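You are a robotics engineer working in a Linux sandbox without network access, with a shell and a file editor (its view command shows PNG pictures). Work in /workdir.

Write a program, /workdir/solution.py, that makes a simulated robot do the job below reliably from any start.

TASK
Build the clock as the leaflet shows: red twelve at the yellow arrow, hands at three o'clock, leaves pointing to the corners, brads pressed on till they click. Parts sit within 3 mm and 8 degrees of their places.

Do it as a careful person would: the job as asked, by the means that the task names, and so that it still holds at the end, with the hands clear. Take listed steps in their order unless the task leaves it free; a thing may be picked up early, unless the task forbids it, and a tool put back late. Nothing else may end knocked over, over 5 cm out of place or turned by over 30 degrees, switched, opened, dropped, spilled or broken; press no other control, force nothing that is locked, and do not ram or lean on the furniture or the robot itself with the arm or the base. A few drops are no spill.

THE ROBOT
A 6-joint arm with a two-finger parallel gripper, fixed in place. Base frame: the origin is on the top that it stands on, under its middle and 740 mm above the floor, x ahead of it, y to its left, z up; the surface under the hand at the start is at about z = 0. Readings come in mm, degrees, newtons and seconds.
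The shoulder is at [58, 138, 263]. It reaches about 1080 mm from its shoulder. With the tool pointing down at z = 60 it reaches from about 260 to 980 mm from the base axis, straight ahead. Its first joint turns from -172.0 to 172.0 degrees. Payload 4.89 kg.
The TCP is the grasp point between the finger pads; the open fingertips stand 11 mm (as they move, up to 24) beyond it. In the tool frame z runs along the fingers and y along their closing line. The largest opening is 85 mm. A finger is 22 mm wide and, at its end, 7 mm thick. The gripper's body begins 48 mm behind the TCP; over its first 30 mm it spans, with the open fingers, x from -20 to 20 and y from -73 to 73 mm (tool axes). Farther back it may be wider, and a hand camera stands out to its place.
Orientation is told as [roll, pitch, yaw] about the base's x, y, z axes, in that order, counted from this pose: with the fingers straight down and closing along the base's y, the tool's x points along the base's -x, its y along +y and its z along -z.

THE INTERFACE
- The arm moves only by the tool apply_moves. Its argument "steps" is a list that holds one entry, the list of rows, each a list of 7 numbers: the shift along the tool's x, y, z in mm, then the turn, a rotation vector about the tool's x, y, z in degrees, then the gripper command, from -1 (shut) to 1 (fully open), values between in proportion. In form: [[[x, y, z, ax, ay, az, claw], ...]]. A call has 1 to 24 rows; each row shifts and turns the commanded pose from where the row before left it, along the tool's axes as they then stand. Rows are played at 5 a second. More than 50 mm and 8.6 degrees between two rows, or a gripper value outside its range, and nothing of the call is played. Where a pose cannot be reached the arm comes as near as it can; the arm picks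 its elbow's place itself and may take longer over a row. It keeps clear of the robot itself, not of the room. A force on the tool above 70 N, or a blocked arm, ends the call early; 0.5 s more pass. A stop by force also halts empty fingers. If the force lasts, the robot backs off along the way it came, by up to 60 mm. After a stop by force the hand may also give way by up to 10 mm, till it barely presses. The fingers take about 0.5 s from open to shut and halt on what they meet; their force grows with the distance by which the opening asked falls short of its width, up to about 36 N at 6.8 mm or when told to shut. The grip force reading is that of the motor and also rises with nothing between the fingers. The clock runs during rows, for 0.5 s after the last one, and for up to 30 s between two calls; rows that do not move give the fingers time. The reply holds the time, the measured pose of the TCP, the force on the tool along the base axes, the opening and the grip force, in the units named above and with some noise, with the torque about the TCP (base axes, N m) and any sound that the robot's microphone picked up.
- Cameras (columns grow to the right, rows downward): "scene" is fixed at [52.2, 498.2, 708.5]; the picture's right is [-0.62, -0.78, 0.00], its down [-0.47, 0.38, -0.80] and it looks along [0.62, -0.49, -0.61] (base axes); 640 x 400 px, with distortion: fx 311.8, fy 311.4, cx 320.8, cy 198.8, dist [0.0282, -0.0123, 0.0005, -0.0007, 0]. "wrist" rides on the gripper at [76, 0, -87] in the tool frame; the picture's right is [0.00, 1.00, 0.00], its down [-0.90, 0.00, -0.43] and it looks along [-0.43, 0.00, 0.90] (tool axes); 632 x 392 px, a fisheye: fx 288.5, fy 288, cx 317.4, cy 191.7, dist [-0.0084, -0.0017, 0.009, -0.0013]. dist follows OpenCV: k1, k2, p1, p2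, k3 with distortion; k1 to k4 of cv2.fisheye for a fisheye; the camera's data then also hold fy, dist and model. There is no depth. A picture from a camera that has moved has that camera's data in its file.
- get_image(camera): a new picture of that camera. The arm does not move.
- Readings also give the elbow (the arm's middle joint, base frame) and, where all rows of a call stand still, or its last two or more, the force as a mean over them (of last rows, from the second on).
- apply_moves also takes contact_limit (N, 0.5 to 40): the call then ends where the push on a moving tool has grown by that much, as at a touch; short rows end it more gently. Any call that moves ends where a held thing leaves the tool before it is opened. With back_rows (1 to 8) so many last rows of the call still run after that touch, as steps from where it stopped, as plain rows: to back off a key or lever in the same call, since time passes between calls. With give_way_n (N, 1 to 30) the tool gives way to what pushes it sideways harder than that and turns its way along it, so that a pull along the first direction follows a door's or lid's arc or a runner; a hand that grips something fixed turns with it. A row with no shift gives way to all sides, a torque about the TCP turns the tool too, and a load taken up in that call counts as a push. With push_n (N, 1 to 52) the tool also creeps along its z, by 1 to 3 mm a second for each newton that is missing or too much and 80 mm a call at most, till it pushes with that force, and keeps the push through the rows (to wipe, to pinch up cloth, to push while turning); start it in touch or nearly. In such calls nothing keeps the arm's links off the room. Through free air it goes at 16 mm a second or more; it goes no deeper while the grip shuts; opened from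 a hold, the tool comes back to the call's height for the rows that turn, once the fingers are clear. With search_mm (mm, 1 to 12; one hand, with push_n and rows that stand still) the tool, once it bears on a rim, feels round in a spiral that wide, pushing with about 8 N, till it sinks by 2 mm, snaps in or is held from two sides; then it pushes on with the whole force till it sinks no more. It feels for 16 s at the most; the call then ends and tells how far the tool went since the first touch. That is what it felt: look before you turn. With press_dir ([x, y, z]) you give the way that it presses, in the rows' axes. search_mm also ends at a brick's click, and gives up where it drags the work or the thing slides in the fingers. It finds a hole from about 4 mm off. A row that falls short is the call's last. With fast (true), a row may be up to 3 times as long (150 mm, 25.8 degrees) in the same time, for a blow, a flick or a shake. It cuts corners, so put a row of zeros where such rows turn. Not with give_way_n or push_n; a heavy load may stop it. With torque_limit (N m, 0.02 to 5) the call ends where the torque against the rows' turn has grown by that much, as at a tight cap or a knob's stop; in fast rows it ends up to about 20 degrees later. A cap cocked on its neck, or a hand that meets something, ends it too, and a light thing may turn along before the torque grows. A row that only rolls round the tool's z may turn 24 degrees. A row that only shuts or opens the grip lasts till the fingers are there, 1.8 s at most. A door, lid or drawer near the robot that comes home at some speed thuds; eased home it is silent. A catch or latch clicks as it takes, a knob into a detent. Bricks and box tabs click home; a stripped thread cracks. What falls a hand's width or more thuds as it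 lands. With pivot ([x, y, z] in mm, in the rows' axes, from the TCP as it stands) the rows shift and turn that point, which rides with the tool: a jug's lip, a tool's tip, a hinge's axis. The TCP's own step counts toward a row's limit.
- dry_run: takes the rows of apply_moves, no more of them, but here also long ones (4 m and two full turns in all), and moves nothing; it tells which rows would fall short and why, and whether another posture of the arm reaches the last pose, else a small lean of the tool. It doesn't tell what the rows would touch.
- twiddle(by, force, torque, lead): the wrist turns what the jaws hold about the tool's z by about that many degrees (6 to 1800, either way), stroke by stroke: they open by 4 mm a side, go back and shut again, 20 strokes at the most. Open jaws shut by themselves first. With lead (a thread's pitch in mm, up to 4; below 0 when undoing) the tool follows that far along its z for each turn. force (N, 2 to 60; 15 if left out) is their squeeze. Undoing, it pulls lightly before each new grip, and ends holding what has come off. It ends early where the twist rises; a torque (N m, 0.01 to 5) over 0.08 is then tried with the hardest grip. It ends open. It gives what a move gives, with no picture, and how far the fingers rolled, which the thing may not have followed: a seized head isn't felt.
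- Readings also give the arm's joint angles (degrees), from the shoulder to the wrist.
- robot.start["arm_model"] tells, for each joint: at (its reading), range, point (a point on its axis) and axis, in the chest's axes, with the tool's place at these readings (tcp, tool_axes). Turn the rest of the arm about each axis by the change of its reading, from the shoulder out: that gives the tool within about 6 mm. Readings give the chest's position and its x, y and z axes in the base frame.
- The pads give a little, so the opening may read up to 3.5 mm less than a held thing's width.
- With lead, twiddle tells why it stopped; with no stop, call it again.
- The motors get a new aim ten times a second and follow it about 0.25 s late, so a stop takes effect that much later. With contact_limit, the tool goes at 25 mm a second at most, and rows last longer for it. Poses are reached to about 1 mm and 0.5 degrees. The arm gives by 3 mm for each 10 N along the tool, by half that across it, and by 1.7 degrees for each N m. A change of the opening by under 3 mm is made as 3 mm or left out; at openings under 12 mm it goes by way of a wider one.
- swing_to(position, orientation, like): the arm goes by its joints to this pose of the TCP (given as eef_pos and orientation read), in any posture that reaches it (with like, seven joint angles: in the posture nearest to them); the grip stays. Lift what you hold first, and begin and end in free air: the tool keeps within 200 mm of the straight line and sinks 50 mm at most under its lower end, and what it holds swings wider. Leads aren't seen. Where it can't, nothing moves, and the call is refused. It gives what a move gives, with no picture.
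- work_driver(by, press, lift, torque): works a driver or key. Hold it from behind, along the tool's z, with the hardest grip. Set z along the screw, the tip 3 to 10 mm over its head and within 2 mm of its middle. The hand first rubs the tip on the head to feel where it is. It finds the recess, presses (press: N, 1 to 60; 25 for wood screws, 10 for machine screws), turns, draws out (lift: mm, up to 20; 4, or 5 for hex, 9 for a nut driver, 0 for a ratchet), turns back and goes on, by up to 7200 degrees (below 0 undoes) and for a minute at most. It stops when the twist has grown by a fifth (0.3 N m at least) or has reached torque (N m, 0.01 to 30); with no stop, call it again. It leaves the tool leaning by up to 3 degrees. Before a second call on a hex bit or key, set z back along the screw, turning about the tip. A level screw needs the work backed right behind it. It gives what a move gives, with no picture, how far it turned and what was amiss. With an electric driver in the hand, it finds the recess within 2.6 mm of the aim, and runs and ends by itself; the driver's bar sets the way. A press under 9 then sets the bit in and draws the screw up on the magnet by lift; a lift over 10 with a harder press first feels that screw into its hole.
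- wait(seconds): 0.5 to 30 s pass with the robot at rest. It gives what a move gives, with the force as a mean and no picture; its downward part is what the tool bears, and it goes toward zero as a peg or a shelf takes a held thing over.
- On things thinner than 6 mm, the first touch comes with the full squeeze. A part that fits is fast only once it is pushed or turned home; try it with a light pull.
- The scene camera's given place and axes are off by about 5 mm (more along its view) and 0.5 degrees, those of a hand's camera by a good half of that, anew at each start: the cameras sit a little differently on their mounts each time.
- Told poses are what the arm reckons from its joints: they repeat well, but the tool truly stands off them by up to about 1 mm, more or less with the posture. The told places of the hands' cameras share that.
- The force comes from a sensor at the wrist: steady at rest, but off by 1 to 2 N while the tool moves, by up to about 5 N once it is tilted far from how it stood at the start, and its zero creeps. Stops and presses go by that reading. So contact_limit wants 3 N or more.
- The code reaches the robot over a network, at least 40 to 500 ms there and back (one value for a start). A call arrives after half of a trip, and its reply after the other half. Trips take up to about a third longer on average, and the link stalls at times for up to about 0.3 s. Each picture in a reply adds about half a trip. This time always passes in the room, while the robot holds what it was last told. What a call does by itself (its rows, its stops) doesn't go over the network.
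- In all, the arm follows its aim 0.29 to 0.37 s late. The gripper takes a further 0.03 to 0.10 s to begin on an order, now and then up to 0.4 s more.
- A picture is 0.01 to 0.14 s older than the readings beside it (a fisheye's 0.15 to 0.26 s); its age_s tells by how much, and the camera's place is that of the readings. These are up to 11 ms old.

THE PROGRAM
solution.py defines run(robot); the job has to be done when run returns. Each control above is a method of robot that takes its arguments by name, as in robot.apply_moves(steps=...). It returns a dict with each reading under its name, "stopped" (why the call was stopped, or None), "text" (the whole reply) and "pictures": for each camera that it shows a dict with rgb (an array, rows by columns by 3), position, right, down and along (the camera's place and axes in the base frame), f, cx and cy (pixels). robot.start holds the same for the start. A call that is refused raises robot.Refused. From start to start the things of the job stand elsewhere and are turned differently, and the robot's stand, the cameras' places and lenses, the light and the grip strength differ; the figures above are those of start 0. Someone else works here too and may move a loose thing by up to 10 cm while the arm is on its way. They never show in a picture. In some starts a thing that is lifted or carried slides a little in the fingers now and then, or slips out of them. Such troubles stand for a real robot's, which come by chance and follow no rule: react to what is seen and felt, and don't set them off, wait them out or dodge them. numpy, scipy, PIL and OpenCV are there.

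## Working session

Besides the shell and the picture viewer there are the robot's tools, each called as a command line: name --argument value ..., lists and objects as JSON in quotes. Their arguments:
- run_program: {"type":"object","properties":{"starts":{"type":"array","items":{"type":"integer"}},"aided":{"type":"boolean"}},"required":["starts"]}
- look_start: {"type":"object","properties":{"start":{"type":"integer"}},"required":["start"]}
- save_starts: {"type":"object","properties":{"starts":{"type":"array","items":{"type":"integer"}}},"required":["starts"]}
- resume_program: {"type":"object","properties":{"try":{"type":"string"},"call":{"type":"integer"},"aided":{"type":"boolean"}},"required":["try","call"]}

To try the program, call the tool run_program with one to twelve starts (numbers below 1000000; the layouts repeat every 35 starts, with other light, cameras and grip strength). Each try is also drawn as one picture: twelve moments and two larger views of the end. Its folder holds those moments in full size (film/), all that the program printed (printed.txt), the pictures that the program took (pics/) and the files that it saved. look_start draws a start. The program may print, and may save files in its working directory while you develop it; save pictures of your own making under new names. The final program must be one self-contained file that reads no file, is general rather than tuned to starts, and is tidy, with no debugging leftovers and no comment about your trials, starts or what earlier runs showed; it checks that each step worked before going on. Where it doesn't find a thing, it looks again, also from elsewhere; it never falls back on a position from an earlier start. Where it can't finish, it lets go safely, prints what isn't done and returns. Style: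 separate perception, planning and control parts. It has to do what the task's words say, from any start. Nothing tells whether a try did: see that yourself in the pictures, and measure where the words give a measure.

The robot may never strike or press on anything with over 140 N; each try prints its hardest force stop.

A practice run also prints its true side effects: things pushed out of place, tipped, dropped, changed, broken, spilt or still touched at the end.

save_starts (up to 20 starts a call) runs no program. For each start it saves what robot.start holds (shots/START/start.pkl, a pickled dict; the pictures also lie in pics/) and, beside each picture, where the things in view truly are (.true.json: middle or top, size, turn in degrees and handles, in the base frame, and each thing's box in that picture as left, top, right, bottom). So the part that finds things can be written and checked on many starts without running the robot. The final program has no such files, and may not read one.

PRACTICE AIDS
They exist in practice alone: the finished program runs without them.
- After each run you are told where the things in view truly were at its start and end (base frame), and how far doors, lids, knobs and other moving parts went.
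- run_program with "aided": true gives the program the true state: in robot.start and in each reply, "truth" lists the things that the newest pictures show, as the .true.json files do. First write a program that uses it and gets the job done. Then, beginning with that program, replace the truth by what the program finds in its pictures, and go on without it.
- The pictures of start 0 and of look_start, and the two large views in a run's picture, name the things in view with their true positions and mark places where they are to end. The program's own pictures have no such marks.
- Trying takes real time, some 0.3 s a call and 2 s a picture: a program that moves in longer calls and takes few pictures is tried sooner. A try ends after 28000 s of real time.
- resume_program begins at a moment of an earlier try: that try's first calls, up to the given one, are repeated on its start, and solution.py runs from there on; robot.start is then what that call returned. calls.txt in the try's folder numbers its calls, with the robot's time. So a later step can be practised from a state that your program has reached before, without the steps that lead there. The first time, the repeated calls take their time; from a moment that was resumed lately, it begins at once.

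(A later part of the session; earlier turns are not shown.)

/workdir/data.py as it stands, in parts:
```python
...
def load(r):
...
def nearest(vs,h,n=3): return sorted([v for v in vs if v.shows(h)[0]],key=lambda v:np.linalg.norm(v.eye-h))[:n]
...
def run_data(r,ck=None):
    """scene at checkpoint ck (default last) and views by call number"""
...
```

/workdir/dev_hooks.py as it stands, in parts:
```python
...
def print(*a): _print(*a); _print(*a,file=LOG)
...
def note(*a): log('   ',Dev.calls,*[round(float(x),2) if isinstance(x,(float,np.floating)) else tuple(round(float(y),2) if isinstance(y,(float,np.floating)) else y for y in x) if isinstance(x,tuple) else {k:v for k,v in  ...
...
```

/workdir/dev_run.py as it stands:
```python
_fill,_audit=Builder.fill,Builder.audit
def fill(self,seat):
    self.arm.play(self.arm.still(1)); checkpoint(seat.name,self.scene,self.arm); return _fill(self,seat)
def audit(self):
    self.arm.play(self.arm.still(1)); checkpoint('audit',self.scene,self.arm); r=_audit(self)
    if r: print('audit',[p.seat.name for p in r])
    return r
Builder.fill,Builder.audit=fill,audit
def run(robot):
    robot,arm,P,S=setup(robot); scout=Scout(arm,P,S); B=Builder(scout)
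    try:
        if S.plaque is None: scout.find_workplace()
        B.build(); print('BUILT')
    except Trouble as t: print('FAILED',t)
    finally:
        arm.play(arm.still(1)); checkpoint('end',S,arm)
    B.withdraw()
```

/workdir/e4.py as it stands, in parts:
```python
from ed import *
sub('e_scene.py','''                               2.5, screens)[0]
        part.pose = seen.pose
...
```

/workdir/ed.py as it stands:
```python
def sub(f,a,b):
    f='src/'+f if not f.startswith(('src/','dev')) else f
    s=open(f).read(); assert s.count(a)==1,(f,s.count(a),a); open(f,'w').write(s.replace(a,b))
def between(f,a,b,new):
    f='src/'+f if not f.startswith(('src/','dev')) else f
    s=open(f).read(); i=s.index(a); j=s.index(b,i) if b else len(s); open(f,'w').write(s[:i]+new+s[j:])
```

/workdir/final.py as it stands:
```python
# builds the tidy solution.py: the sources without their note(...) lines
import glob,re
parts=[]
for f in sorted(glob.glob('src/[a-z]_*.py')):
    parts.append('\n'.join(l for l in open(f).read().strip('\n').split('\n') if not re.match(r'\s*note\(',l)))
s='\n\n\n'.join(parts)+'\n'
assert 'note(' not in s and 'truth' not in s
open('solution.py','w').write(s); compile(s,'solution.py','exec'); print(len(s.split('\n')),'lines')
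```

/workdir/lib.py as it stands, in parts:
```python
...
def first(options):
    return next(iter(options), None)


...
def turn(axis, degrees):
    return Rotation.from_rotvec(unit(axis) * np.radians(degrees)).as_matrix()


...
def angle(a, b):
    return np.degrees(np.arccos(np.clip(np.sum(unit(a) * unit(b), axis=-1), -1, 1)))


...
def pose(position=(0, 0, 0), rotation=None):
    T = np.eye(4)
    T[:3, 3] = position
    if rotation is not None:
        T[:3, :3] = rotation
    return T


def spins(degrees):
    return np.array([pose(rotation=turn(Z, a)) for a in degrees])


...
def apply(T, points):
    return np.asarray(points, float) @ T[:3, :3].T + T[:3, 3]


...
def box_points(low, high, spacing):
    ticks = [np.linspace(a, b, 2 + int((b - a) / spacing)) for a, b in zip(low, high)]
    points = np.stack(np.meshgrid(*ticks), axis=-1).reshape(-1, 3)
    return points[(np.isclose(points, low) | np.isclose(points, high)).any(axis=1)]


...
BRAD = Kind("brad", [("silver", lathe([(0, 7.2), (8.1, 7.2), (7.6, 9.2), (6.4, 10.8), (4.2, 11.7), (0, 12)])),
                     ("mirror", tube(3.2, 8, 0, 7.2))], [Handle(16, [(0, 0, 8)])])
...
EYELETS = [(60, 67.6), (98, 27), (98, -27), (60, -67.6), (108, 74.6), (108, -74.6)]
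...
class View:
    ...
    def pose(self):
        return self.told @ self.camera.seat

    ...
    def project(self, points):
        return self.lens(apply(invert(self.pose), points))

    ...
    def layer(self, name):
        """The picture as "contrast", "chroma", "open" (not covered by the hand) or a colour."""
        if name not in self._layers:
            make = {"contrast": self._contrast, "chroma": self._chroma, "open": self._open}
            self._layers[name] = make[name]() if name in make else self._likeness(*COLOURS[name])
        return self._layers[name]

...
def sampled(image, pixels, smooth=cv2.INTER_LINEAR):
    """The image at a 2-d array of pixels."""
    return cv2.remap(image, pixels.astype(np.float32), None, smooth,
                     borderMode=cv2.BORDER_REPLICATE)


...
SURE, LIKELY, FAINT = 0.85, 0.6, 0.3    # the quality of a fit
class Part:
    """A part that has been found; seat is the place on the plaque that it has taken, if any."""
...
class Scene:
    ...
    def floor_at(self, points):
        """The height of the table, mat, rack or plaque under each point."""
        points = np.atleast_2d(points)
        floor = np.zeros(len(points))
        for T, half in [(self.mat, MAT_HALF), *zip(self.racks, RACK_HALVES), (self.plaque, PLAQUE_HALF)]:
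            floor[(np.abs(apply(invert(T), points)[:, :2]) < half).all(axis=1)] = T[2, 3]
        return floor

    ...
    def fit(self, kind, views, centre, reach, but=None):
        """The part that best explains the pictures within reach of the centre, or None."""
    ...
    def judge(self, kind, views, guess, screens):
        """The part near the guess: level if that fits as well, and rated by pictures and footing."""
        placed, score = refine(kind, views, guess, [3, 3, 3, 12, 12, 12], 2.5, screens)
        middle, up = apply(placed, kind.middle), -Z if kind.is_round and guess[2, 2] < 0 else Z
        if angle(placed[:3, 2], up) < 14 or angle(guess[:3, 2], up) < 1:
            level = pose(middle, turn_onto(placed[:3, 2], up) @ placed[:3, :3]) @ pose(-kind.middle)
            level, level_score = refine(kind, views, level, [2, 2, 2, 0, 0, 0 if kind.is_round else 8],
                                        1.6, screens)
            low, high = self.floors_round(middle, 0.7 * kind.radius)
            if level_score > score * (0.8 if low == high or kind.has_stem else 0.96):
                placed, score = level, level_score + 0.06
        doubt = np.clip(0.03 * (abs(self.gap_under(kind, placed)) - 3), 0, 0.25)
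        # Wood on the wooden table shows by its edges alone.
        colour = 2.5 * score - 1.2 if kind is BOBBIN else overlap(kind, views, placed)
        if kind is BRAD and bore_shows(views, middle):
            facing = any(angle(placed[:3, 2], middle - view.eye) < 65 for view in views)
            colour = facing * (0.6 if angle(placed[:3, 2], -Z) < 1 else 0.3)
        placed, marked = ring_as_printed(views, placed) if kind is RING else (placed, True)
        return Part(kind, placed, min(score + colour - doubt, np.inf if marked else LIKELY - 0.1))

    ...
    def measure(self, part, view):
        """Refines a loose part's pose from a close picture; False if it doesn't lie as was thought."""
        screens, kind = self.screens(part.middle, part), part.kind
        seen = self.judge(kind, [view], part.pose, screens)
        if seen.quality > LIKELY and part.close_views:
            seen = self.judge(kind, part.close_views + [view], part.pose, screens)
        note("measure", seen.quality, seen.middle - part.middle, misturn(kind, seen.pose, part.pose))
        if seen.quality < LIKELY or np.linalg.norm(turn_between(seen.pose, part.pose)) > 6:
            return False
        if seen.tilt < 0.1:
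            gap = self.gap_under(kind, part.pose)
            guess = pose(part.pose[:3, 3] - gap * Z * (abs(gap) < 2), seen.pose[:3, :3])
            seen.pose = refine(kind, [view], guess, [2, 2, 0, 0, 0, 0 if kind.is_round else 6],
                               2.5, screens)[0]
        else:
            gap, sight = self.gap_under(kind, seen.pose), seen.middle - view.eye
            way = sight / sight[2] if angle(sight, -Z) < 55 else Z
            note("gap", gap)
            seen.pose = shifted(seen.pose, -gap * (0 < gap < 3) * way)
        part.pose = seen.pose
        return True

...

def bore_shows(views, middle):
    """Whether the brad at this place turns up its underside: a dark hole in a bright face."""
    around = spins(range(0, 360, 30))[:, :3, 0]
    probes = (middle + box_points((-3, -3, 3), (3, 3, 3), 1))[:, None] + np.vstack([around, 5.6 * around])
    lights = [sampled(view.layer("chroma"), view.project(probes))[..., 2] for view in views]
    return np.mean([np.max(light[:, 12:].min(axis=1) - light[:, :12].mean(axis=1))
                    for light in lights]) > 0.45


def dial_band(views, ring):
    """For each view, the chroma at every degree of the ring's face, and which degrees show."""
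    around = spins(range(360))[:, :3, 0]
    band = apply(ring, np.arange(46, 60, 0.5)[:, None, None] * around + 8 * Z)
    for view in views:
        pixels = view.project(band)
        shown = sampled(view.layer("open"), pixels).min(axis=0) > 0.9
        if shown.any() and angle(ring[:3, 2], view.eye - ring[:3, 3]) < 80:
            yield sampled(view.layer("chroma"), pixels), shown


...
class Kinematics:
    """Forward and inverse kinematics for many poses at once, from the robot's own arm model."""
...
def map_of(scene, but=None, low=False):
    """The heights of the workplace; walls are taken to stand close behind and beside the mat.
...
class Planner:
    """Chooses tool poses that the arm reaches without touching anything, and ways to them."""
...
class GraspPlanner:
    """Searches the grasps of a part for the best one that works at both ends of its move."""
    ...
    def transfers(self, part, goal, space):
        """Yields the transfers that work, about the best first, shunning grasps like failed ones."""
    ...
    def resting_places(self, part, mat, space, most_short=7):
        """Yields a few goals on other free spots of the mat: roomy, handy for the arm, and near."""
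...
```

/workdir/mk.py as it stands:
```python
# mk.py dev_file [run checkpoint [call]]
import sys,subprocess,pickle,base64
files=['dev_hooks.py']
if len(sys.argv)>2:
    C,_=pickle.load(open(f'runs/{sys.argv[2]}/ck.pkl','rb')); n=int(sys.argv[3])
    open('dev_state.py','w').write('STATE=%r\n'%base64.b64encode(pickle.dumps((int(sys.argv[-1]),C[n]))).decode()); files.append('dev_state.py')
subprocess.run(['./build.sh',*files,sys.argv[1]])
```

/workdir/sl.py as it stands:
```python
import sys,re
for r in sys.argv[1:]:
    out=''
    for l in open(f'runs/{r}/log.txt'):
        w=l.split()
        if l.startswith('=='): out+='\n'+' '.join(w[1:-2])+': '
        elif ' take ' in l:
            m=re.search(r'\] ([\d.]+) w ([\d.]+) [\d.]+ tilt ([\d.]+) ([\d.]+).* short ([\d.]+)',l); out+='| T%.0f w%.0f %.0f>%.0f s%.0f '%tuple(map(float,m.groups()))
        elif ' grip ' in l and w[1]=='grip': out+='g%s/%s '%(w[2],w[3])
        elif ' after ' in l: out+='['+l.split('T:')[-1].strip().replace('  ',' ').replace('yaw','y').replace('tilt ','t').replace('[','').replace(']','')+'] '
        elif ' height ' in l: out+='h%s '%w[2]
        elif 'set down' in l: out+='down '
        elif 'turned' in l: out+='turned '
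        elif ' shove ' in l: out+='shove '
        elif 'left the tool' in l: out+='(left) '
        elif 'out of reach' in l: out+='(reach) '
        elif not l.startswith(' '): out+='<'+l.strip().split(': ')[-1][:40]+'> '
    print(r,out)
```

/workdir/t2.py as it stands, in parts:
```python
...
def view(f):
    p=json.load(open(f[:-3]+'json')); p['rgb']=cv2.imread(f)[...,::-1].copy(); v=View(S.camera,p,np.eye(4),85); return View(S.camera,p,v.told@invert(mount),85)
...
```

View /workdir/v/a.png

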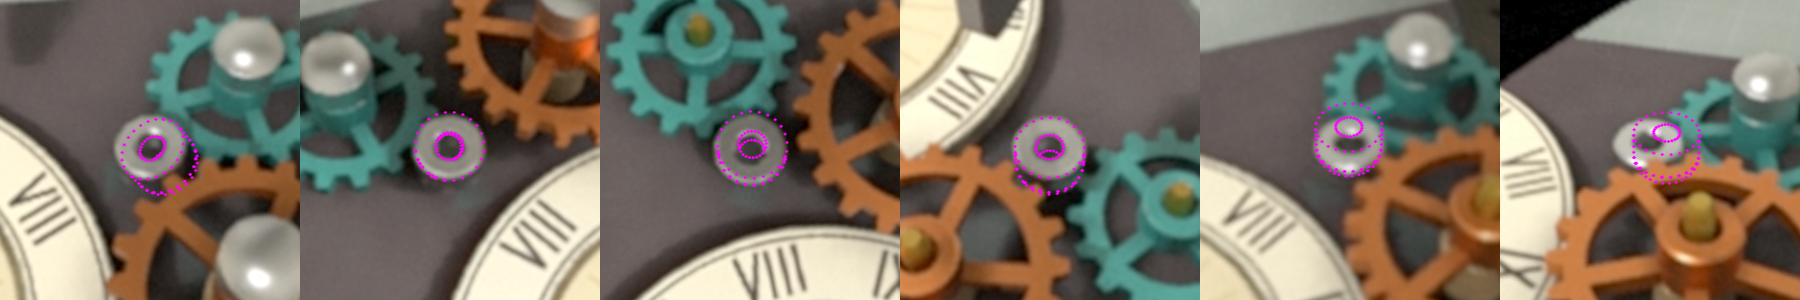

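```bash
cd /workdir && python3 - <<'P'
from ed import *
sub('e_scene.py','''        if kind is BRAD and bore_shows(views, middle):
            facing = any(angle(placed[:3, 2], middle - view.eye) < 65 for view in views)
            colour = facing * (0.6 if angle(placed[:3, 2], -Z) < 1 else 0.3)
''','')
sub('e_scene.py','''        """The part near the guess: level if that fits as well, and rated by pictures and footing."""
''','''        """The part near the guess: level if that fits as well, and rated by pictures and footing."""
        middle = apply(guess, kind.middle)
        if kind is BRAD and (bore := upturned_bore(views, middle, self.floor_at(middle)[0])) is not None:
            return Part(kind, pose(bore, turn(X, 180)), 2 * SURE)
''')
between('e_scene.py','def bore_shows','def dial_band','''def upturned_bore(views, near, floor):
    """The mouth of a brad that stands on its head there, a dark hole in a bright face, or None."""
    around = spins(range(0, 360, 30))[:, :3, 0]
    mouths = box_points((-7, -7, 0), (7, 7, 0), 0.5) + (*near[:2], floor + 2 * BRAD.middle[2])
    probes = mouths[:, None] + np.vstack([1.5 * around, 5.6 * around])
    lights = [sampled(view.layer("chroma"), view.project(probes))[..., 2] for view in views]
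    scores = np.mean([light[:, 12:].min(axis=1) - light[:, :12].max(axis=1) for light in lights], axis=0)
    note("bore", scores.max())
    return mouths[scores > 0.8 * scores.max()].mean(axis=0) if scores.max() > 0.4 else None


''')
sub('e_scene.py','''        if seen.tilt < 0.1:
''','''        if seen.tilt < 0.1 or (seen.tilt > 179.9 and kind is not BRAD):
''') if False else None
P
./build.sh; cat > t.py <<'P'
import lib; L=[]; lib.note=lambda *a:L.append(a[1]) if a[0]=='bore' else None
from data import *
S,V=run_data('046_start15',474)
p=[p for p in S.parts if p.kind is BRAD and p.seat is None][0]
for ns in ((485,488),(478,),(493,),(334,337),(402,413)):
    L.clear(); f=S.fit(BRAD,[V[n] for n in ns],p.middle,11,p); print(ns,f.middle,f.tilt,f.quality,np.array(L))
f=S.fit(BRAD,[V[n] for n in (485,488)],p.middle,11,p); p.pose=f.pose
P=Planner(Kinematics(V.C[474]['start'])); G=GraspPlanner(P); space=map_of(S,p)
for g in G.resting_places(p,S.mat,space):
    t=first(G.transfers(p,g,space)); print(t and (angle((p.pose@t.grasp)[:3,2],-Z),angle(t.goal[:3,2],Z),t.short))
# upright brads and other things must not show a bore
for r in ('046_start17','046_start18','046_start19','046_start20','046_start21'):
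    C,_=pickle.load(open(f'runs/{r}/ck.pkl','rb')); S,V=run_data(r,min(C)); vs=[V[n] for n in V.numbers if n<=min(C)][3:]
    o=[]
    for p in S.parts:
        L.clear()
        for k in (1,3): upturned_bore(nearest(vs,p.middle,k),p.middle,S.floor_at(p.middle)[0])
        o.append('%s %.2f %.2f'%(p.kind.name[:6],*L))
    print(r,'; '.join(x for x in o if 'brad' in x or max(map(float,x.split()[-2:]))>.2))
    for e in EYELETS[:2]:
        L.clear(); q=apply(S.plaque,(*e,0)); upturned_bore(nearest(vs,q,1),q,28); upturned_bore(nearest(vs,q,3),q,28); print('  eyelet',np.array(L))
P
OMP_NUM_THREADS=1 python3 t.py
```

```text
(485, 488) [526.53  86.08  33.28] 179.99988540334746 1.7 [0.75 0.76 0.75 0.75 0.76 0.76]
(478,) [532.2   94.47  22.2 ] 51.479172587129156 1.0863892465569565 [0.25 0.25 0.25 0.25 0.25 0.25]
(493,) [526.91  76.28  22.53] 34.903711104476145 1.1109588909534662 [0.21 0.21 0.24 0.24 0.24 0.24]
(334, 337) [526.76  86.07  33.28] 179.99988540334746 1.7 [0.64 0.64 0.64 0.64 0.64 0.64]
(402, 413) [526.77  86.31  33.28] 179.99988540334746 1.7 [0.84 0.84 0.84 0.84 0.84 0.84]
(np.float64(5.999999712631994), np.float64(174.00000005874207), np.float64(0.0))
(np.float64(5.999999712631994), np.float64(174.00000005874207), np.float64(0.0))
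(np.float64(5.999999712631994), np.float64(174.0000000587421), np.float64(0.0))
046_start17 orange 1.77 1.48; gold g 1.38 1.21; teal g 1.81 1.36; white  1.48 1.13; minute 0.48 -0.28; hour h 0.56 -0.60; bobbin 1.79 1.21; bobbin 2.61 1.66; brad -0.02 -0.22; brad -0.01 -0.09; brad 0.01 -0.10; brad -0.05 -0.14; brad -0.05 -0.19
  eyelet [1.72 0.16]
  eyelet [1.67 0.23]
046_start18 orange 1.68 1.31; gold g 1.39 1.23; teal g 1.82 1.28; white  1.59 1.01; minute 0.22 -0.16; hour h 0.81 -0.06; bobbin 1.58 1.46; bobbin 1.60 1.24; brad 0.08 -0.29; brad -0.03 -0.17; brad -0.06 -0.16; brad -0.03 -0.20; brad 0.00 -0.24
  eyelet [ 2.12 -0.  ]
  eyelet [2.09 0.67]
046_start19 orange 1.03 -0.44; gold g 1.97 1.63; teal g 1.62 1.39; white  1.68 1.18; minute 0.50 -0.06; hour h 0.90 0.08; bobbin 2.18 1.68; bobbin 1.12 1.38; brad 0.01 -0.12; brad -0.01 -0.15; brad -0.18 -0.15; brad -0.00 -0.17; brad -0.02 -0.28
  eyelet [2.06 0.63]
  eyelet [1.86 0.61]
046_start20 orange 1.25 0.83; gold g 1.20 0.89; teal g 0.78 1.01; white  1.14 0.30; hour h 0.39 -0.57; bobbin 1.31 0.98; bobbin 1.66 1.01; brad 0.00 -0.23; brad 0.00 -0.22; brad -0.17 -0.20; brad 0.01 -0.11; brad -0.05 -0.10
  eyelet [1.71 0.39]
  eyelet [1.65 0.37]
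046_start21 orange 1.35 1.13; gold g 1.90 1.65; teal g 1.56 1.19; white  1.15 -0.20; minute 0.51 0.10; hour h 0.23 0.16; bobbin 1.62 1.09; bobbin 1.06 0.67; brad -0.03 -0.19; brad 0.02 -0.23; brad -0.24 -0.12; brad -0.06 -0.26; brad -0.01 -0.14
  eyelet [ 1.68 -0.08]
  eyelet [1.72 0.01]
```

```bash
cd /workdir && python3 - <<'P'
from ed import *
sub('e_scene.py','''            return Part(kind, pose(bore, turn(X, 180)), 2 * SURE)
''','''            return Part(kind, pose(bore, turn(X, 180)), SURE)
''')
between('e_scene.py','def upturned_bore','def dial_band','''def upturned_bore(views, near, floor):
    """The mouth of a brad that stands on its head there, a dark hole in a silver face, or None."""
    around = spins(range(0, 360, 30))[:, :3, 0]
    mouths = box_points((-7, -7, 0), (7, 7, 0), 0.5) + (*near[:2], floor + 2 * BRAD.middle[2])
    scores = np.zeros(len(mouths))
    for view in views:
        hole, face = (view.project(mouths[:, None] + radius * around) for radius in (1.5, 5.6))
        light = view.layer("chroma")[..., 2]
        contrast = np.minimum(sampled(light, face).min(axis=1) - sampled(light, hole).max(axis=1), 0.8)
        scores += contrast * sampled(view.layer("silver"), face).mean(axis=1) / len(views)
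    note("bore", scores.max())
    return mouths[scores > 0.8 * scores.max()].mean(axis=0) if scores.max() > 0.35 else None


''')
P
./build.sh; OMP_NUM_THREADS=1 python3 t.py
```

```text
(485, 488) [526.82  86.08  33.28] 179.99988540334746 0.85 [0.66 0.66 0.66 0.67 0.66 0.66]
(478,) [532.2   94.47  22.2 ] 51.479172587129156 1.0863892465569565 [0.24 0.24 0.24 0.24 0.24 0.24]
(493,) [526.91  76.28  22.53] 34.903711104476145 1.1109588909534662 [0.04 0.04 0.05 0.05 0.05 0.05]
(334, 337) [526.76  86.07  33.28] 179.99988540334746 0.85 [0.64 0.64 0.64 0.64 0.64 0.64]
(402, 413) [526.85  86.31  33.28] 179.99988540334746 0.85 [0.6 0.6 0.6 0.6 0.6 0.6]
(np.float64(5.999999712631994), np.float64(174.00000005874207), np.float64(0.0))
(np.float64(5.999999712631994), np.float64(174.00000005874207), np.float64(0.0))
(np.float64(5.999999712631994), np.float64(174.0000000587421), np.float64(0.0))
046_start17 white  0.79 0.74; brad -0.01 -0.09; brad -0.01 -0.03; brad 0.00 -0.04; brad -0.01 -0.04; brad -0.01 -0.07
  eyelet [ 0. -0.]
  eyelet [ 0.07 -0.  ]
046_start18 white  0.80 0.77; brad 0.02 -0.11; brad -0.01 -0.05; brad -0.02 -0.05; brad -0.01 -0.06; brad 0.00 -0.07
  eyelet [ 0. -0.]
  eyelet [0.08 0.03]
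046_start19 white  0.78 0.71; brad 0.00 -0.05; brad -0.00 -0.06; brad -0.11 -0.06; brad -0.00 -0.05; brad -0.01 -0.06
  eyelet [0. 0.]
  eyelet [0.09 0.03]
046_start20 white  0.54 0.23; brad 0.00 -0.09; brad 0.00 -0.08; brad -0.06 -0.07; brad 0.00 -0.03; brad -0.05 -0.06
  eyelet [ 0. -0.]
  eyelet [0.07 0.01]
046_start21 white  0.80 -0.07; brad -0.01 -0.03; brad 0.01 -0.11; brad -0.04 -0.02; brad -0.03 -0.10; brad -0.01 -0.06
  eyelet [ 0. -0.]
  eyelet [ 0.09 -0.  ]
```

```bash
cd /workdir && python3 mk.py dev_run.py
```

```text
(no output)
```

run_program --starts '[22,23,24,25,26]' --aided true

```text
start 22: the program ran to its end; ended at 1069 s after 705 calls; force stops 0; side effects: none; picture: runs/048_start22/film.png
truly, at the start (base frame, mm): clock plaque middle [442.0, 53.0, 35.0], turned -135.0 degrees; cream dial ring middle [283.0, -120.0, 12.0], turned -95.0 degrees; short hour hand middle [565.0, 218.0, 13.0], turned -45.0 degrees; long minute hand middle [631.0, 285.0, 12.0], turned -45.0 degrees; gold gear middle [682.0, 95.0, 14.0], turned -135.0 degrees; teal gear middle [619.0, 159.0, 14.0], turned -135.0 degrees; orange gear middle [661.0, 223.0, 14.0], turned 106.0 degrees; wooden bobbin middle [800.0, 172.0, 15.0], turned 110.0 degrees; white gear middle [867.0, 226.0, 13.0], turned 75.0 degrees; wooden bobbin middle [796.0, 313.0, 7.0], turned 33.0 degrees; red cast flower middle [418.0, -286.0, 16.0], turned 1.0 degrees; yellow cast flower middle [362.0, -318.0, 16.0], turned 101.0 degrees; red cast flower middle [264.0, -294.0, 19.0], turned 104.0 degrees; blue cast flower middle [435.0, -166.0, 28.0], turned -135.0 degrees; green leaf sprig middle [173.0, -193.0, 26.0], turned 135.0 degrees; green leaf sprig middle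 [310.0, -405.0, 15.0], turned 86.0 degrees
truly, at the end (base frame, mm): clock plaque middle [442.0, 53.0, 35.0], turned -135.0 degrees; cream dial ring middle [443.0, 52.0, 32.0], turned -136.0 degrees; short hour hand middle [432.0, 44.0, 43.0], turned 132.0 degrees; long minute hand middle [459.0, 36.0, 51.0], turned -134.0 degrees; gold gear middle [548.0, 85.0, 34.0], turned -135.0 degrees; teal gear middle [468.0, 161.0, 34.0], turned -135.0 degrees; orange gear middle [502.0, 118.0, 47.0], turned 91.0 degrees; wooden bobbin middle [529.0, 43.0, 35.0], turned 97.0 degrees; white gear middle [529.0, 44.0, 47.0], turned 10.0 degrees; wooden bobbin middle [503.0, 117.0, 35.0], turned -15.0 degrees; red cast flower middle [353.0, 58.0, 30.0], turned -43.0 degrees; yellow cast flower middle [355.0, 2.0, 30.0], turned 89.0 degrees; red cast flower middle [393.0, -36.0, 30.0], turned -150.0 degrees; blue cast flower middle [448.0, -38.0, 30.0], turned -135.0 degrees; green leaf sprig middle [418.0, -90.0, 28.0], turned 174.0 degrees; green leaf sprig middle [300.0, 29.0, 28.0], turned 92.0 degrees
upper red flower: the part did not go into its seat
BUILT

start 23: the program ran to its end; ended at 1020 s after 690 calls; force stops 0; side effects: none; picture: runs/048_start23/film.png
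truly, at the start (base frame, mm): clock plaque middle [450.0, -275.0, 35.0], turned -180.0 degrees; cream dial ring middle [215.0, -285.0, 12.0], turned -140.0 degrees; short hour hand middle [654.0, -245.0, 13.0], turned -90.0 degrees; long minute hand middle [748.0, -245.0, 12.0], turned -90.0 degrees; gold gear middle [650.0, -415.0, 14.0], turned -180.0 degrees; teal gear middle [628.0, -281.0, 14.0], turned 3.0 degrees; orange gear middle [796.0, -501.0, 10.0], turned 47.0 degrees; white gear middle [821.0, -292.0, 14.0], turned -147.0 degrees; red cast flower middle [124.0, -495.0, 16.0], turned -177.0 degrees; yellow cast flower middle [69.0, -471.0, 24.0], turned -20.0 degrees; red cast flower middle [191.0, -465.0, 24.0], turned -78.0 degrees; blue cast flower middle [290.0, -425.0, 28.0], turned 180.0 degrees; green leaf sprig middle [86.0, -259.0, 26.0], turned 90.0 degrees; green leaf sprig middle [54.0, -364.0, 23.0], turned -105.0 degrees; silver brad middle [558.0, -412.0, 14.0], turned -123.0 degrees; silver brad middle [522.0, -425.0, 14.0], turned -180.0 degrees
truly, at the end (base frame, mm): clock plaque middle [450.0, -275.0, 35.0], turned 180.0 degrees; cream dial ring middle [450.0, -276.0, 32.0], turned -179.0 degrees; short hour hand middle [437.0, -275.0, 43.0], turned 90.0 degrees; long minute hand middle [451.0, -299.0, 51.0], turned 180.0 degrees; gold gear middle [547.0, -327.0, 34.0], turned -179.0 degrees; teal gear middle [545.0, -217.0, 34.0], turned 3.0 degrees; orange gear middle [538.0, -273.0, 47.0], turned 93.0 degrees; wooden bobbin middle [538.0, -272.0, 35.0], turned 22.0 degrees; white gear middle [505.0, -345.0, 47.0], turned -159.0 degrees; wooden bobbin middle [506.0, -344.0, 35.0], turned 82.0 degrees; red cast flower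 middle [391.0, -209.0, 30.0], turned -120.0 degrees; yellow cast flower middle [353.0, -249.0, 30.0], turned 24.0 degrees; red cast flower middle [352.0, -304.0, 30.0], turned -47.0 degrees; blue cast flower middle [391.0, -344.0, 30.0], turned 166.0 degrees; green leaf sprig middle [332.0, -359.0, 28.0], turned 133.0 degrees; green leaf sprig middle [333.0, -191.0, 28.0], turned 47.0 degrees
upper leaves: the part has slipped out of the fingers
BUILT

start 24: the program ran to its end; ended at 1103 s after 739 calls; force stops 0; side effects: none; picture: runs/048_start24/film.png
truly, at the start (base frame, mm): clock plaque middle [446.0, -265.0, 35.0], turned -179.0 degrees; cream dial ring middle [211.0, -279.0, 12.0], turned -139.0 degrees; short hour hand middle [649.0, -232.0, 13.0], turned -89.0 degrees; long minute hand middle [743.0, -231.0, 12.0], turned -89.0 degrees; gold gear middle [648.0, -402.0, 14.0], turned -179.0 degrees; teal gear middle [647.0, -312.0, 14.0], turned -179.0 degrees; orange gear middle [845.0, -482.0, 10.0], turned 142.0 degrees; wooden bobbin middle [852.0, -335.0, 15.0], turned 151.0 degrees; white gear middle [757.0, -307.0, 14.0], turned -136.0 degrees; wooden bobbin middle [851.0, -300.0, 15.0], turned -70.0 degrees; red cast flower middle [218.0, -419.0, 28.0], turned -179.0 degrees; yellow cast flower middle [102.0, -479.0, 16.0], turned 37.0 degrees; red cast flower middle [183.0, -491.0, 16.0], turned 173.0 degrees; blue cast flower middle [288.0, -418.0, 28.0], turned -179.0 degrees; green leaf sprig middle [82.0, -255.0, 26.0], turned 91.0 degrees; green leaf sprig middle [82.0, -330.0, 21.0], turned -69.0 degrees
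truly, at the end (base frame, mm): clock plaque middle [446.0, -265.0, 35.0], turned -179.0 degrees; cream dial ring middle [446.0, -266.0, 32.0], turned -179.0 degrees; short hour hand middle [433.0, -265.0, 43.0], turned 90.0 degrees; gold gear middle [544.0, -316.0, 34.0], turned -177.0 degrees; teal gear middle [541.0, -207.0, 34.0], turned -178.0 degrees; orange gear middle [535.0, -261.0, 47.0], turned 144.0 degrees; white gear middle [503.0, -333.0, 47.0], turned -152.0 degrees; wooden bobbin middle [534.0, -260.0, 35.0], turned -86.0 degrees; red cast flower middle [348.0, -295.0, 30.0], turned -149.0 degrees; yellow cast flower middle [348.0, -241.0, 30.0], turned 81.0 degrees; red cast flower middle [385.0, -199.0, 30.0], turned -157.0 degrees; blue cast flower middle [388.0, -335.0, 30.0], turned 166.0 degrees; green leaf sprig middle [328.0, -183.0, 28.0], turned 48.0 degrees; green leaf sprig middle [329.0, -351.0, 28.0], turned 133.0 degrees; silver brad middle [534.0, -261.0, 60.0], turned -165.0 degrees; silver brad middle [544.0, -316.0, 47.0], turned -61.0 degrees
upper leaves: the part is not in its seat
lower leaves: the part did not go into its seat
BUILT

start 25: the program ran to its end; ended at 927 s after 658 calls; force stops 0; side effects: none; picture: runs/048_start25/film.png
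truly, at the start (base frame, mm): clock plaque middle [513.0, 124.0, 35.0], turned -135.0 degrees; cream dial ring middle [354.0, -50.0, 12.0], turned -95.0 degrees; short hour hand middle [635.0, 289.0, 13.0], turned -45.0 degrees; long minute hand middle [702.0, 356.0, 12.0], turned -45.0 degrees; gold gear middle [753.0, 166.0, 14.0], turned -135.0 degrees; teal gear middle [648.0, 247.0, 14.0], turned -19.0 degrees; orange gear middle [856.0, 186.0, 14.0], turned -142.0 degrees; wooden bobbin middle [786.0, 368.0, 15.0], turned 47.0 degrees; white gear middle [877.0, 315.0, 14.0], turned -116.0 degrees; wooden bobbin middle [793.0, 251.0, 15.0], turned 78.0 degrees; red cast flower middle [467.0, -231.0, 16.0], turned -162.0 degrees; yellow cast flower middle [262.0, -228.0, 16.0], turned 85.0 degrees; red cast flower middle [364.0, -327.0, 16.0], turned 33.0 degrees; blue cast flower middle [506.0, -96.0, 28.0], turned -135.0 degrees; green leaf sprig middle [244.0, -122.0, 26.0], turned 135.0 degrees; green leaf sprig middle [293.0, -172.0, 26.0], turned 135.0 degrees
truly, at the end (base frame, mm): clock plaque middle [513.0, 124.0, 35.0], turned -135.0 degrees; cream dial ring middle [514.0, 123.0, 32.0], turned -136.0 degrees; short hour hand middle [503.0, 114.0, 43.0], turned 136.0 degrees; long minute hand middle [528.0, 107.0, 51.0], turned -136.0 degrees; gold gear middle [618.0, 155.0, 34.0], turned -135.0 degrees; teal gear middle [539.0, 232.0, 34.0], turned -31.0 degrees; orange gear middle [573.0, 188.0, 47.0], turned -142.0 degrees; white gear middle [601.0, 114.0, 47.0], turned -131.0 degrees; wooden bobbin middle [573.0, 188.0, 35.0], turned 64.0 degrees; red cast flower middle [423.0, 129.0, 30.0], turned -117.0 degrees; yellow cast flower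 middle [425.0, 73.0, 30.0], turned -173.0 degrees; red cast flower middle [463.0, 35.0, 30.0], turned 78.0 degrees; blue cast flower middle [518.0, 33.0, 30.0], turned -150.0 degrees; green leaf sprig middle [487.0, -18.0, 28.0], turned 175.0 degrees; green leaf sprig middle [370.0, 101.0, 28.0], turned 93.0 degrees; silver brad middle [600.0, 114.0, 60.0], turned 178.0 degrees
teal gear: the part does not seem to lie as it did
BUILT

start 26: the program ran to its end; ended at 1071 s after 687 calls; force stops 0; side effects: none; picture: runs/048_start26/film.png
truly, at the start (base frame, mm): clock plaque middle [450.0, -275.0, 35.0], turned 180.0 degrees; cream dial ring middle [215.0, -285.0, 12.0], turned -140.0 degrees; short hour hand middle [654.0, -245.0, 13.0], turned -90.0 degrees; long minute hand middle [748.0, -245.0, 12.0], turned -90.0 degrees; gold gear middle [650.0, -415.0, 14.0], turned 180.0 degrees; teal gear middle [650.0, -325.0, 14.0], turned -180.0 degrees; orange gear middle [881.0, -442.0, 12.0], turned 44.0 degrees; wooden bobbin middle [727.0, -391.0, 15.0], turned -55.0 degrees; white gear middle [862.0, -300.0, 14.0], turned -165.0 degrees; wooden bobbin middle [768.0, -335.0, 15.0], turned 33.0 degrees; red cast flower middle [146.0, -487.0, 16.0], turned -9.0 degrees; yellow cast flower middle [55.0, -387.0, 24.0], turned 20.0 degrees; red cast flower middle [82.0, -474.0, 24.0], turned 113.0 degrees; blue cast flower middle [290.0, -425.0, 28.0], turned 180.0 degrees; green leaf sprig middle [86.0, -259.0, 26.0], turned 90.0 degrees; green leaf sprig middle [12.0, -482.0, 14.0], turned 158.0 degrees
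truly, at the end (base frame, mm): clock plaque middle [450.0, -275.0, 35.0], turned 180.0 degrees; cream dial ring middle [450.0, -276.0, 32.0], turned 180.0 degrees; short hour hand middle [436.0, -275.0, 43.0], turned 88.0 degrees; long minute hand middle [450.0, -299.0, 51.0], turned -179.0 degrees; gold gear middle [547.0, -327.0, 34.0], turned 180.0 degrees; teal gear middle [545.0, -218.0, 34.0], turned 180.0 degrees; orange gear middle [538.0, -272.0, 47.0], turned -2.0 degrees; wooden bobbin middle [537.0, -272.0, 35.0], turned -59.0 degrees; white gear middle [504.0, -345.0, 47.0], turned 179.0 degrees; wooden bobbin middle [504.0, -344.0, 35.0], turned 22.0 degrees; red cast flower middle [390.0, -208.0, 30.0], turned 36.0 degrees; yellow cast flower middle [353.0, -250.0, 30.0], turned 166.0 degrees; red cast flower middle [352.0, -303.0, 30.0], turned 157.0 degrees; blue cast flower middle [390.0, -342.0, 30.0], turned 164.0 degrees; green leaf sprig middle [330.0, -358.0, 28.0], turned 133.0 degrees; green leaf sprig middle [332.0, -191.0, 28.0], turned 46.0 degrees
BUILT
```

```bash
cd /workdir; cat > nc.sh <<'P'
python3 sl.py "$@" | awk '{n=gsub(/\|/,"|"); m=gsub(/ h[0-9-]/,"&"); if (n>1||m>1||/</||/^0/) print}'
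P
chmod +x nc.sh; ./nc.sh 048_start2{2,3,4,5,6}; grep -h " audit " runs/048_start2*/log.txt | grep -v == | cut -c1-100 | head -50
```

```text
048_start22 
#466 upper red flower: | T54 w35 31>24 s0 g33.9/21.3 down <the part did not go into its seat> | T54 w35 24>30 s0 g34.6/24.2 [-0.5 0.1 0.9 y+0.0 t2/0] h1.25 
#555 upper leaves: | T0 w43 18>18 s0 g33.3/2.2 [0.3 0.2 0.3 y+2.6 t1/0] h0.93 | T0 w16 0>0 s0 g13.1/7.9 turned 
#608 lower leaves: | T91 w43 2>0 s0 (left) g33.3/1.8 down | T90 w43 60>30 s6 (left) g33.3/1.9 [1.4 0.7 0.1 y-0.6 t1/0] h4.56 | T0 w16 12>12 s0 g13.4/6.5 turned 
#683 audit: <BUILT> 
048_start23 
#93 dial ring: | T0 w20 0>0 s5 g18.8/29.9 [-0.3 -0.5 0.2 y+0.5 t0/0] h6.53 h6.43 
#509 lower red flower: | T0 w35 18>18 s0 g34.0/28.8 [-0.4 -1.1 0.3 y+0.0 t0/0] h11.75 h2.05 
#531 upper leaves: | T0 w44 18>18 s0 (left) (left) (left) g32.4/3.1 (left) <the part has slipped out of the fingers> | T0 w40 18>18 s0 g31.6/4.1 [-1.2 -0.9 0.7 y+1.1 t0/0] h1.56 
#594 lower leaves: | T89 w43 13>12 s0 g33.2/1.8 down | T90 w43 54>36 s8 g32.8/2.5 [-0. -0.  0.4 y-1.0 t1/0] h7.16 | T0 w16 0>0 s0 g13.2/8.6 turned 
#666 audit: <BUILT> 
048_start24 
#121 bobbin for the white gear: | T0 w16 0>0 s0 g16.1/32.7 [-0.4 -0.9 -0.3 y+0.0 t0/1] h30.49 h1.49 
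#261 hour hand: | T0 w14 0>0 s0 g13.3/33.0 [-0.1 -0.4 -0.3 y+1.0 t0/0] h22.1 h1.2 
#330 brad of the gold gear: | T0 w16 0>0 s0 g15.6/32.4 [-63.1 -84.4 47.2 y+0.0 t0/0] h3.85 h1.85 
#533 upper leaves: | T0 w44 24>24 s0 (left) g34.1/2.2 [ 0.1 2.7 -0.5 y-2.8 t6/1] h11.94 [ 1.2 3. -1.5 y-4.7 t10/0] h2.64 <the part is not in its seat> | T0 w16 12>12 s0 g13.5/10.0 [ 0.1 -0.2 0.4 y-0.4 t5/0] h13.47 [0.2 0.8 0.8 y-1.0 t4/0] h13.34 [0.1 0.8 1.2 y-0.6 t4/0] h1.89 
#626 lower leaves: | T172 w16 22>60 s0 g13.5/7.8 down | T90 w43 42>48 s8 (left) g33.3/2.0 [ 2.8 -1. -1.6 y+27.7 t1/0] down <the part did not go into its seat> | T90 w43 48>42 s7 g33.3/2.9 [0.7 0.8 0.1 y+0.6 t3/0] h6.04 | T0 w16 0>0 s0 g13.5/7.9 turned 
#716 audit: <BUILT> 
048_start25 
#164 teal gear: | T0 w16 0>0 s0 <the part does not seem to lie as it did> | T0 w16 0>0 s0 g16.0/39.4 [-1.1 -0. -0.2 y+0.0 t0/0] h1.0 
#481 upper red flower: | T0 w35 18>18 s0 g35.1/37.8 [-1.  0.6 0.2 y+0.0 t1/0] h11.22 h2.22 
#503 yellow flower: | T0 w35 18>18 s0 g35.1/38.0 [-1.4 0.5 -0.3 y+0.0 t3/0] h12.79 h12.89 [-1.8 0.8 1.  y+0.0 t4/0] h10.17 h3.67 
#554 upper leaves: | T0 w43 18>18 s1 g32.9/3.2 [1.2 0.3 0.3 y+2.2 t1/0] h1.45 | T0 w16 0>0 s0 g13.1/8.8 turned 
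#635 audit: <BUILT> 
048_start26 
#364 brad of the white gear: | T0 w16 0>0 s0 g16.0/40.0 [-0.5 1. -0.5 y+0.0 t0/0] h2.98 h1.78 
#458 blue flower: | T0 w35 18>18 s0 g34.4/24.2 [-0.5 0.6 0.1 y+0.0 t0/0] h12.49 h3.39 
#500 yellow flower: | T0 w35 18>18 s0 g34.9/23.8 [-0.6 0.4 -0.3 y+0.0 t2/0] h11.31 h2.91 
#544 upper leaves: | T0 w43 18>18 s0 (left) g31.6/4.8 [ 0.1 -1.7 0.6 y+2.4 t1/0] h1.84 | T0 w16 0>0 s0 g13.6/8.3 turned 
#595 lower leaves: | T91 w3 16>0 s0 g2.0/13.5 down | T90 w43 48>42 s8 g32.8/2.5 [-0.1 -0.1 0.7 y+2.2 t0/0] h9.5 | T0 w16 0>0 s0 g13.2/8.6 turned 
#665 audit: <BUILT> 
    690 audit dial ring T:[ 0.2 -0.2  0.2] yaw-0.8 tilt 0/1
    690 audit minute hand T:[ 0.3 -0.5  1.3] yaw+0.7 tilt 3/0
    690 audit hour hand T:[-0.3  0.3  1.2] yaw+0.6 tilt 0/0
    696 audit blue flower T:[ 0.  -0.4 -0.8] yaw+0.0 tilt 0/0
    696 audit upper red flower T:[ 0.1 -0.5 -0.6] yaw+0.0 tilt 0/0
    696 audit upper leaves T:[-0.6  0.3 -0.5] yaw-0.7 tilt 0/0
    702 audit lower red flower T:[ 0.1  0.1 -0.9] yaw+0.0 tilt 0/0
    702 audit yellow flower T:[ 0.4 -0.1 -1. ] yaw+0.0 tilt 0/0
    702 audit lower leaves T:[-0.6  0.9 -0.3] yaw-0.1 tilt 0/0
    673 audit dial ring T:[-0.1  0.4  1.4] yaw-0.1 tilt 0/1
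    673 audit minute hand T:[ 0.1 -0.7  1.2] yaw+0.6 tilt 3/0
    673 audit hour hand T:[-0.3  0.   1.9] yaw-0.4 tilt 0/0
    680 audit blue flower T:[-0.2 -0.4  0.2] yaw+0.0 tilt 0/0
    680 audit upper red flower T:[-0.5 -1.3  0.9] yaw+0.0 tilt 0/0
    680 audit upper leaves T:[-0.9  0.5  0. ] yaw-0.2 tilt 0/0
    687 audit lower red flower T:[ 0.3 -0.6 -0.2] yaw+0.0 tilt 0/0
    687 audit yellow flower T:[ 0.   0.  -0.7] yaw+0.0 tilt 0/0
    687 audit lower leaves T:[-0.   0.6 -0.1] yaw+0.9 tilt 0/0
    723 audit dial ring T:[-0.5 -1.   1.2] yaw-0.8 tilt 0/1
    723 audit minute hand T:[-0.8 -1.3  0.8] yaw+1.3 tilt 3/0
    723 audit hour hand T:[-0.9 -0.5  1.5] yaw+0.1 tilt 0/0
    730 audit blue flower T:[-0.4 -0.9 -0.3] yaw+0.0 tilt 0/0
    730 audit upper red flower T:[-1.2 -0.7 -0.3] yaw+0.0 tilt 0/0
    730 audit upper leaves T:[-1.5  0.4 -0.5] yaw-0.2 tilt 0/0
    736 audit lower red flower T:[-0.9 -0.7 -1.3] yaw+0.0 tilt 0/0
    736 audit yellow flower T:[-0.9 -0.3 -0. ] yaw+0.0 tilt 0/0
    736 audit lower leaves T:[-0.   0.1 -0.2] yaw-0.7 tilt 0/0
    642 audit dial ring T:[-0.4  0.6  1. ] yaw+1.1 tilt 0/1
    642 audit minute hand T:[0.3 0.2 1.1] yaw-0.0 tilt 3/0
    642 audit hour hand T:[1.1 0.2 0.9] yaw+0.4 tilt 0/0
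    649 audit blue flower T:[ 1.1 -0.2 -0.8] yaw+0.0 tilt 0/0
    649 audit upper red flower T:[ 1.5  0.2 -0.4] yaw+0.0 tilt 0/0
    649 audit upper leaves T:[ 0.1  1.  -0.5] yaw+0.4 tilt 0/0
    655 audit lower red flower T:[ 1.2 -0.2 -0.5] yaw+0.0 tilt 0/0
    655 audit yellow flower T:[ 1.1 -0.3 -1.2] yaw+0.0 tilt 0/0
    655 audit lower leaves T:[ 1.4  1.1 -0.3] yaw+0.7 tilt 0/0
    672 audit dial ring T:[0.8 0.4 1.7] yaw+0.2 tilt 0/2
    672 audit minute hand T:[ 1.  -0.   1.8] yaw+0.6 tilt 3/0
    672 audit hour hand T:[0.8 0.2 1.6] yaw+0.4 tilt 0/0
    678 audit blue flower T:[0.7 1.1 0.2] yaw+0.0 tilt 0/0
    678 audit upper red flower T:[ 1.1  0.  -0.4] yaw+0.0 tilt 0/0
    678 audit upper leaves T:[0.4 1.2 0.1] yaw+0.3 tilt 0/0
    684 audit lower red flower T:[0.7 0.1 0.2] yaw+0.0 tilt 0/0
    684 audit yellow flower T:[ 1.9 -0.7 -0.7] yaw+0.0 tilt 0/0
    684 audit lower leaves T:[1.8 1.  0.3] yaw-0.2 tilt 0/0
```

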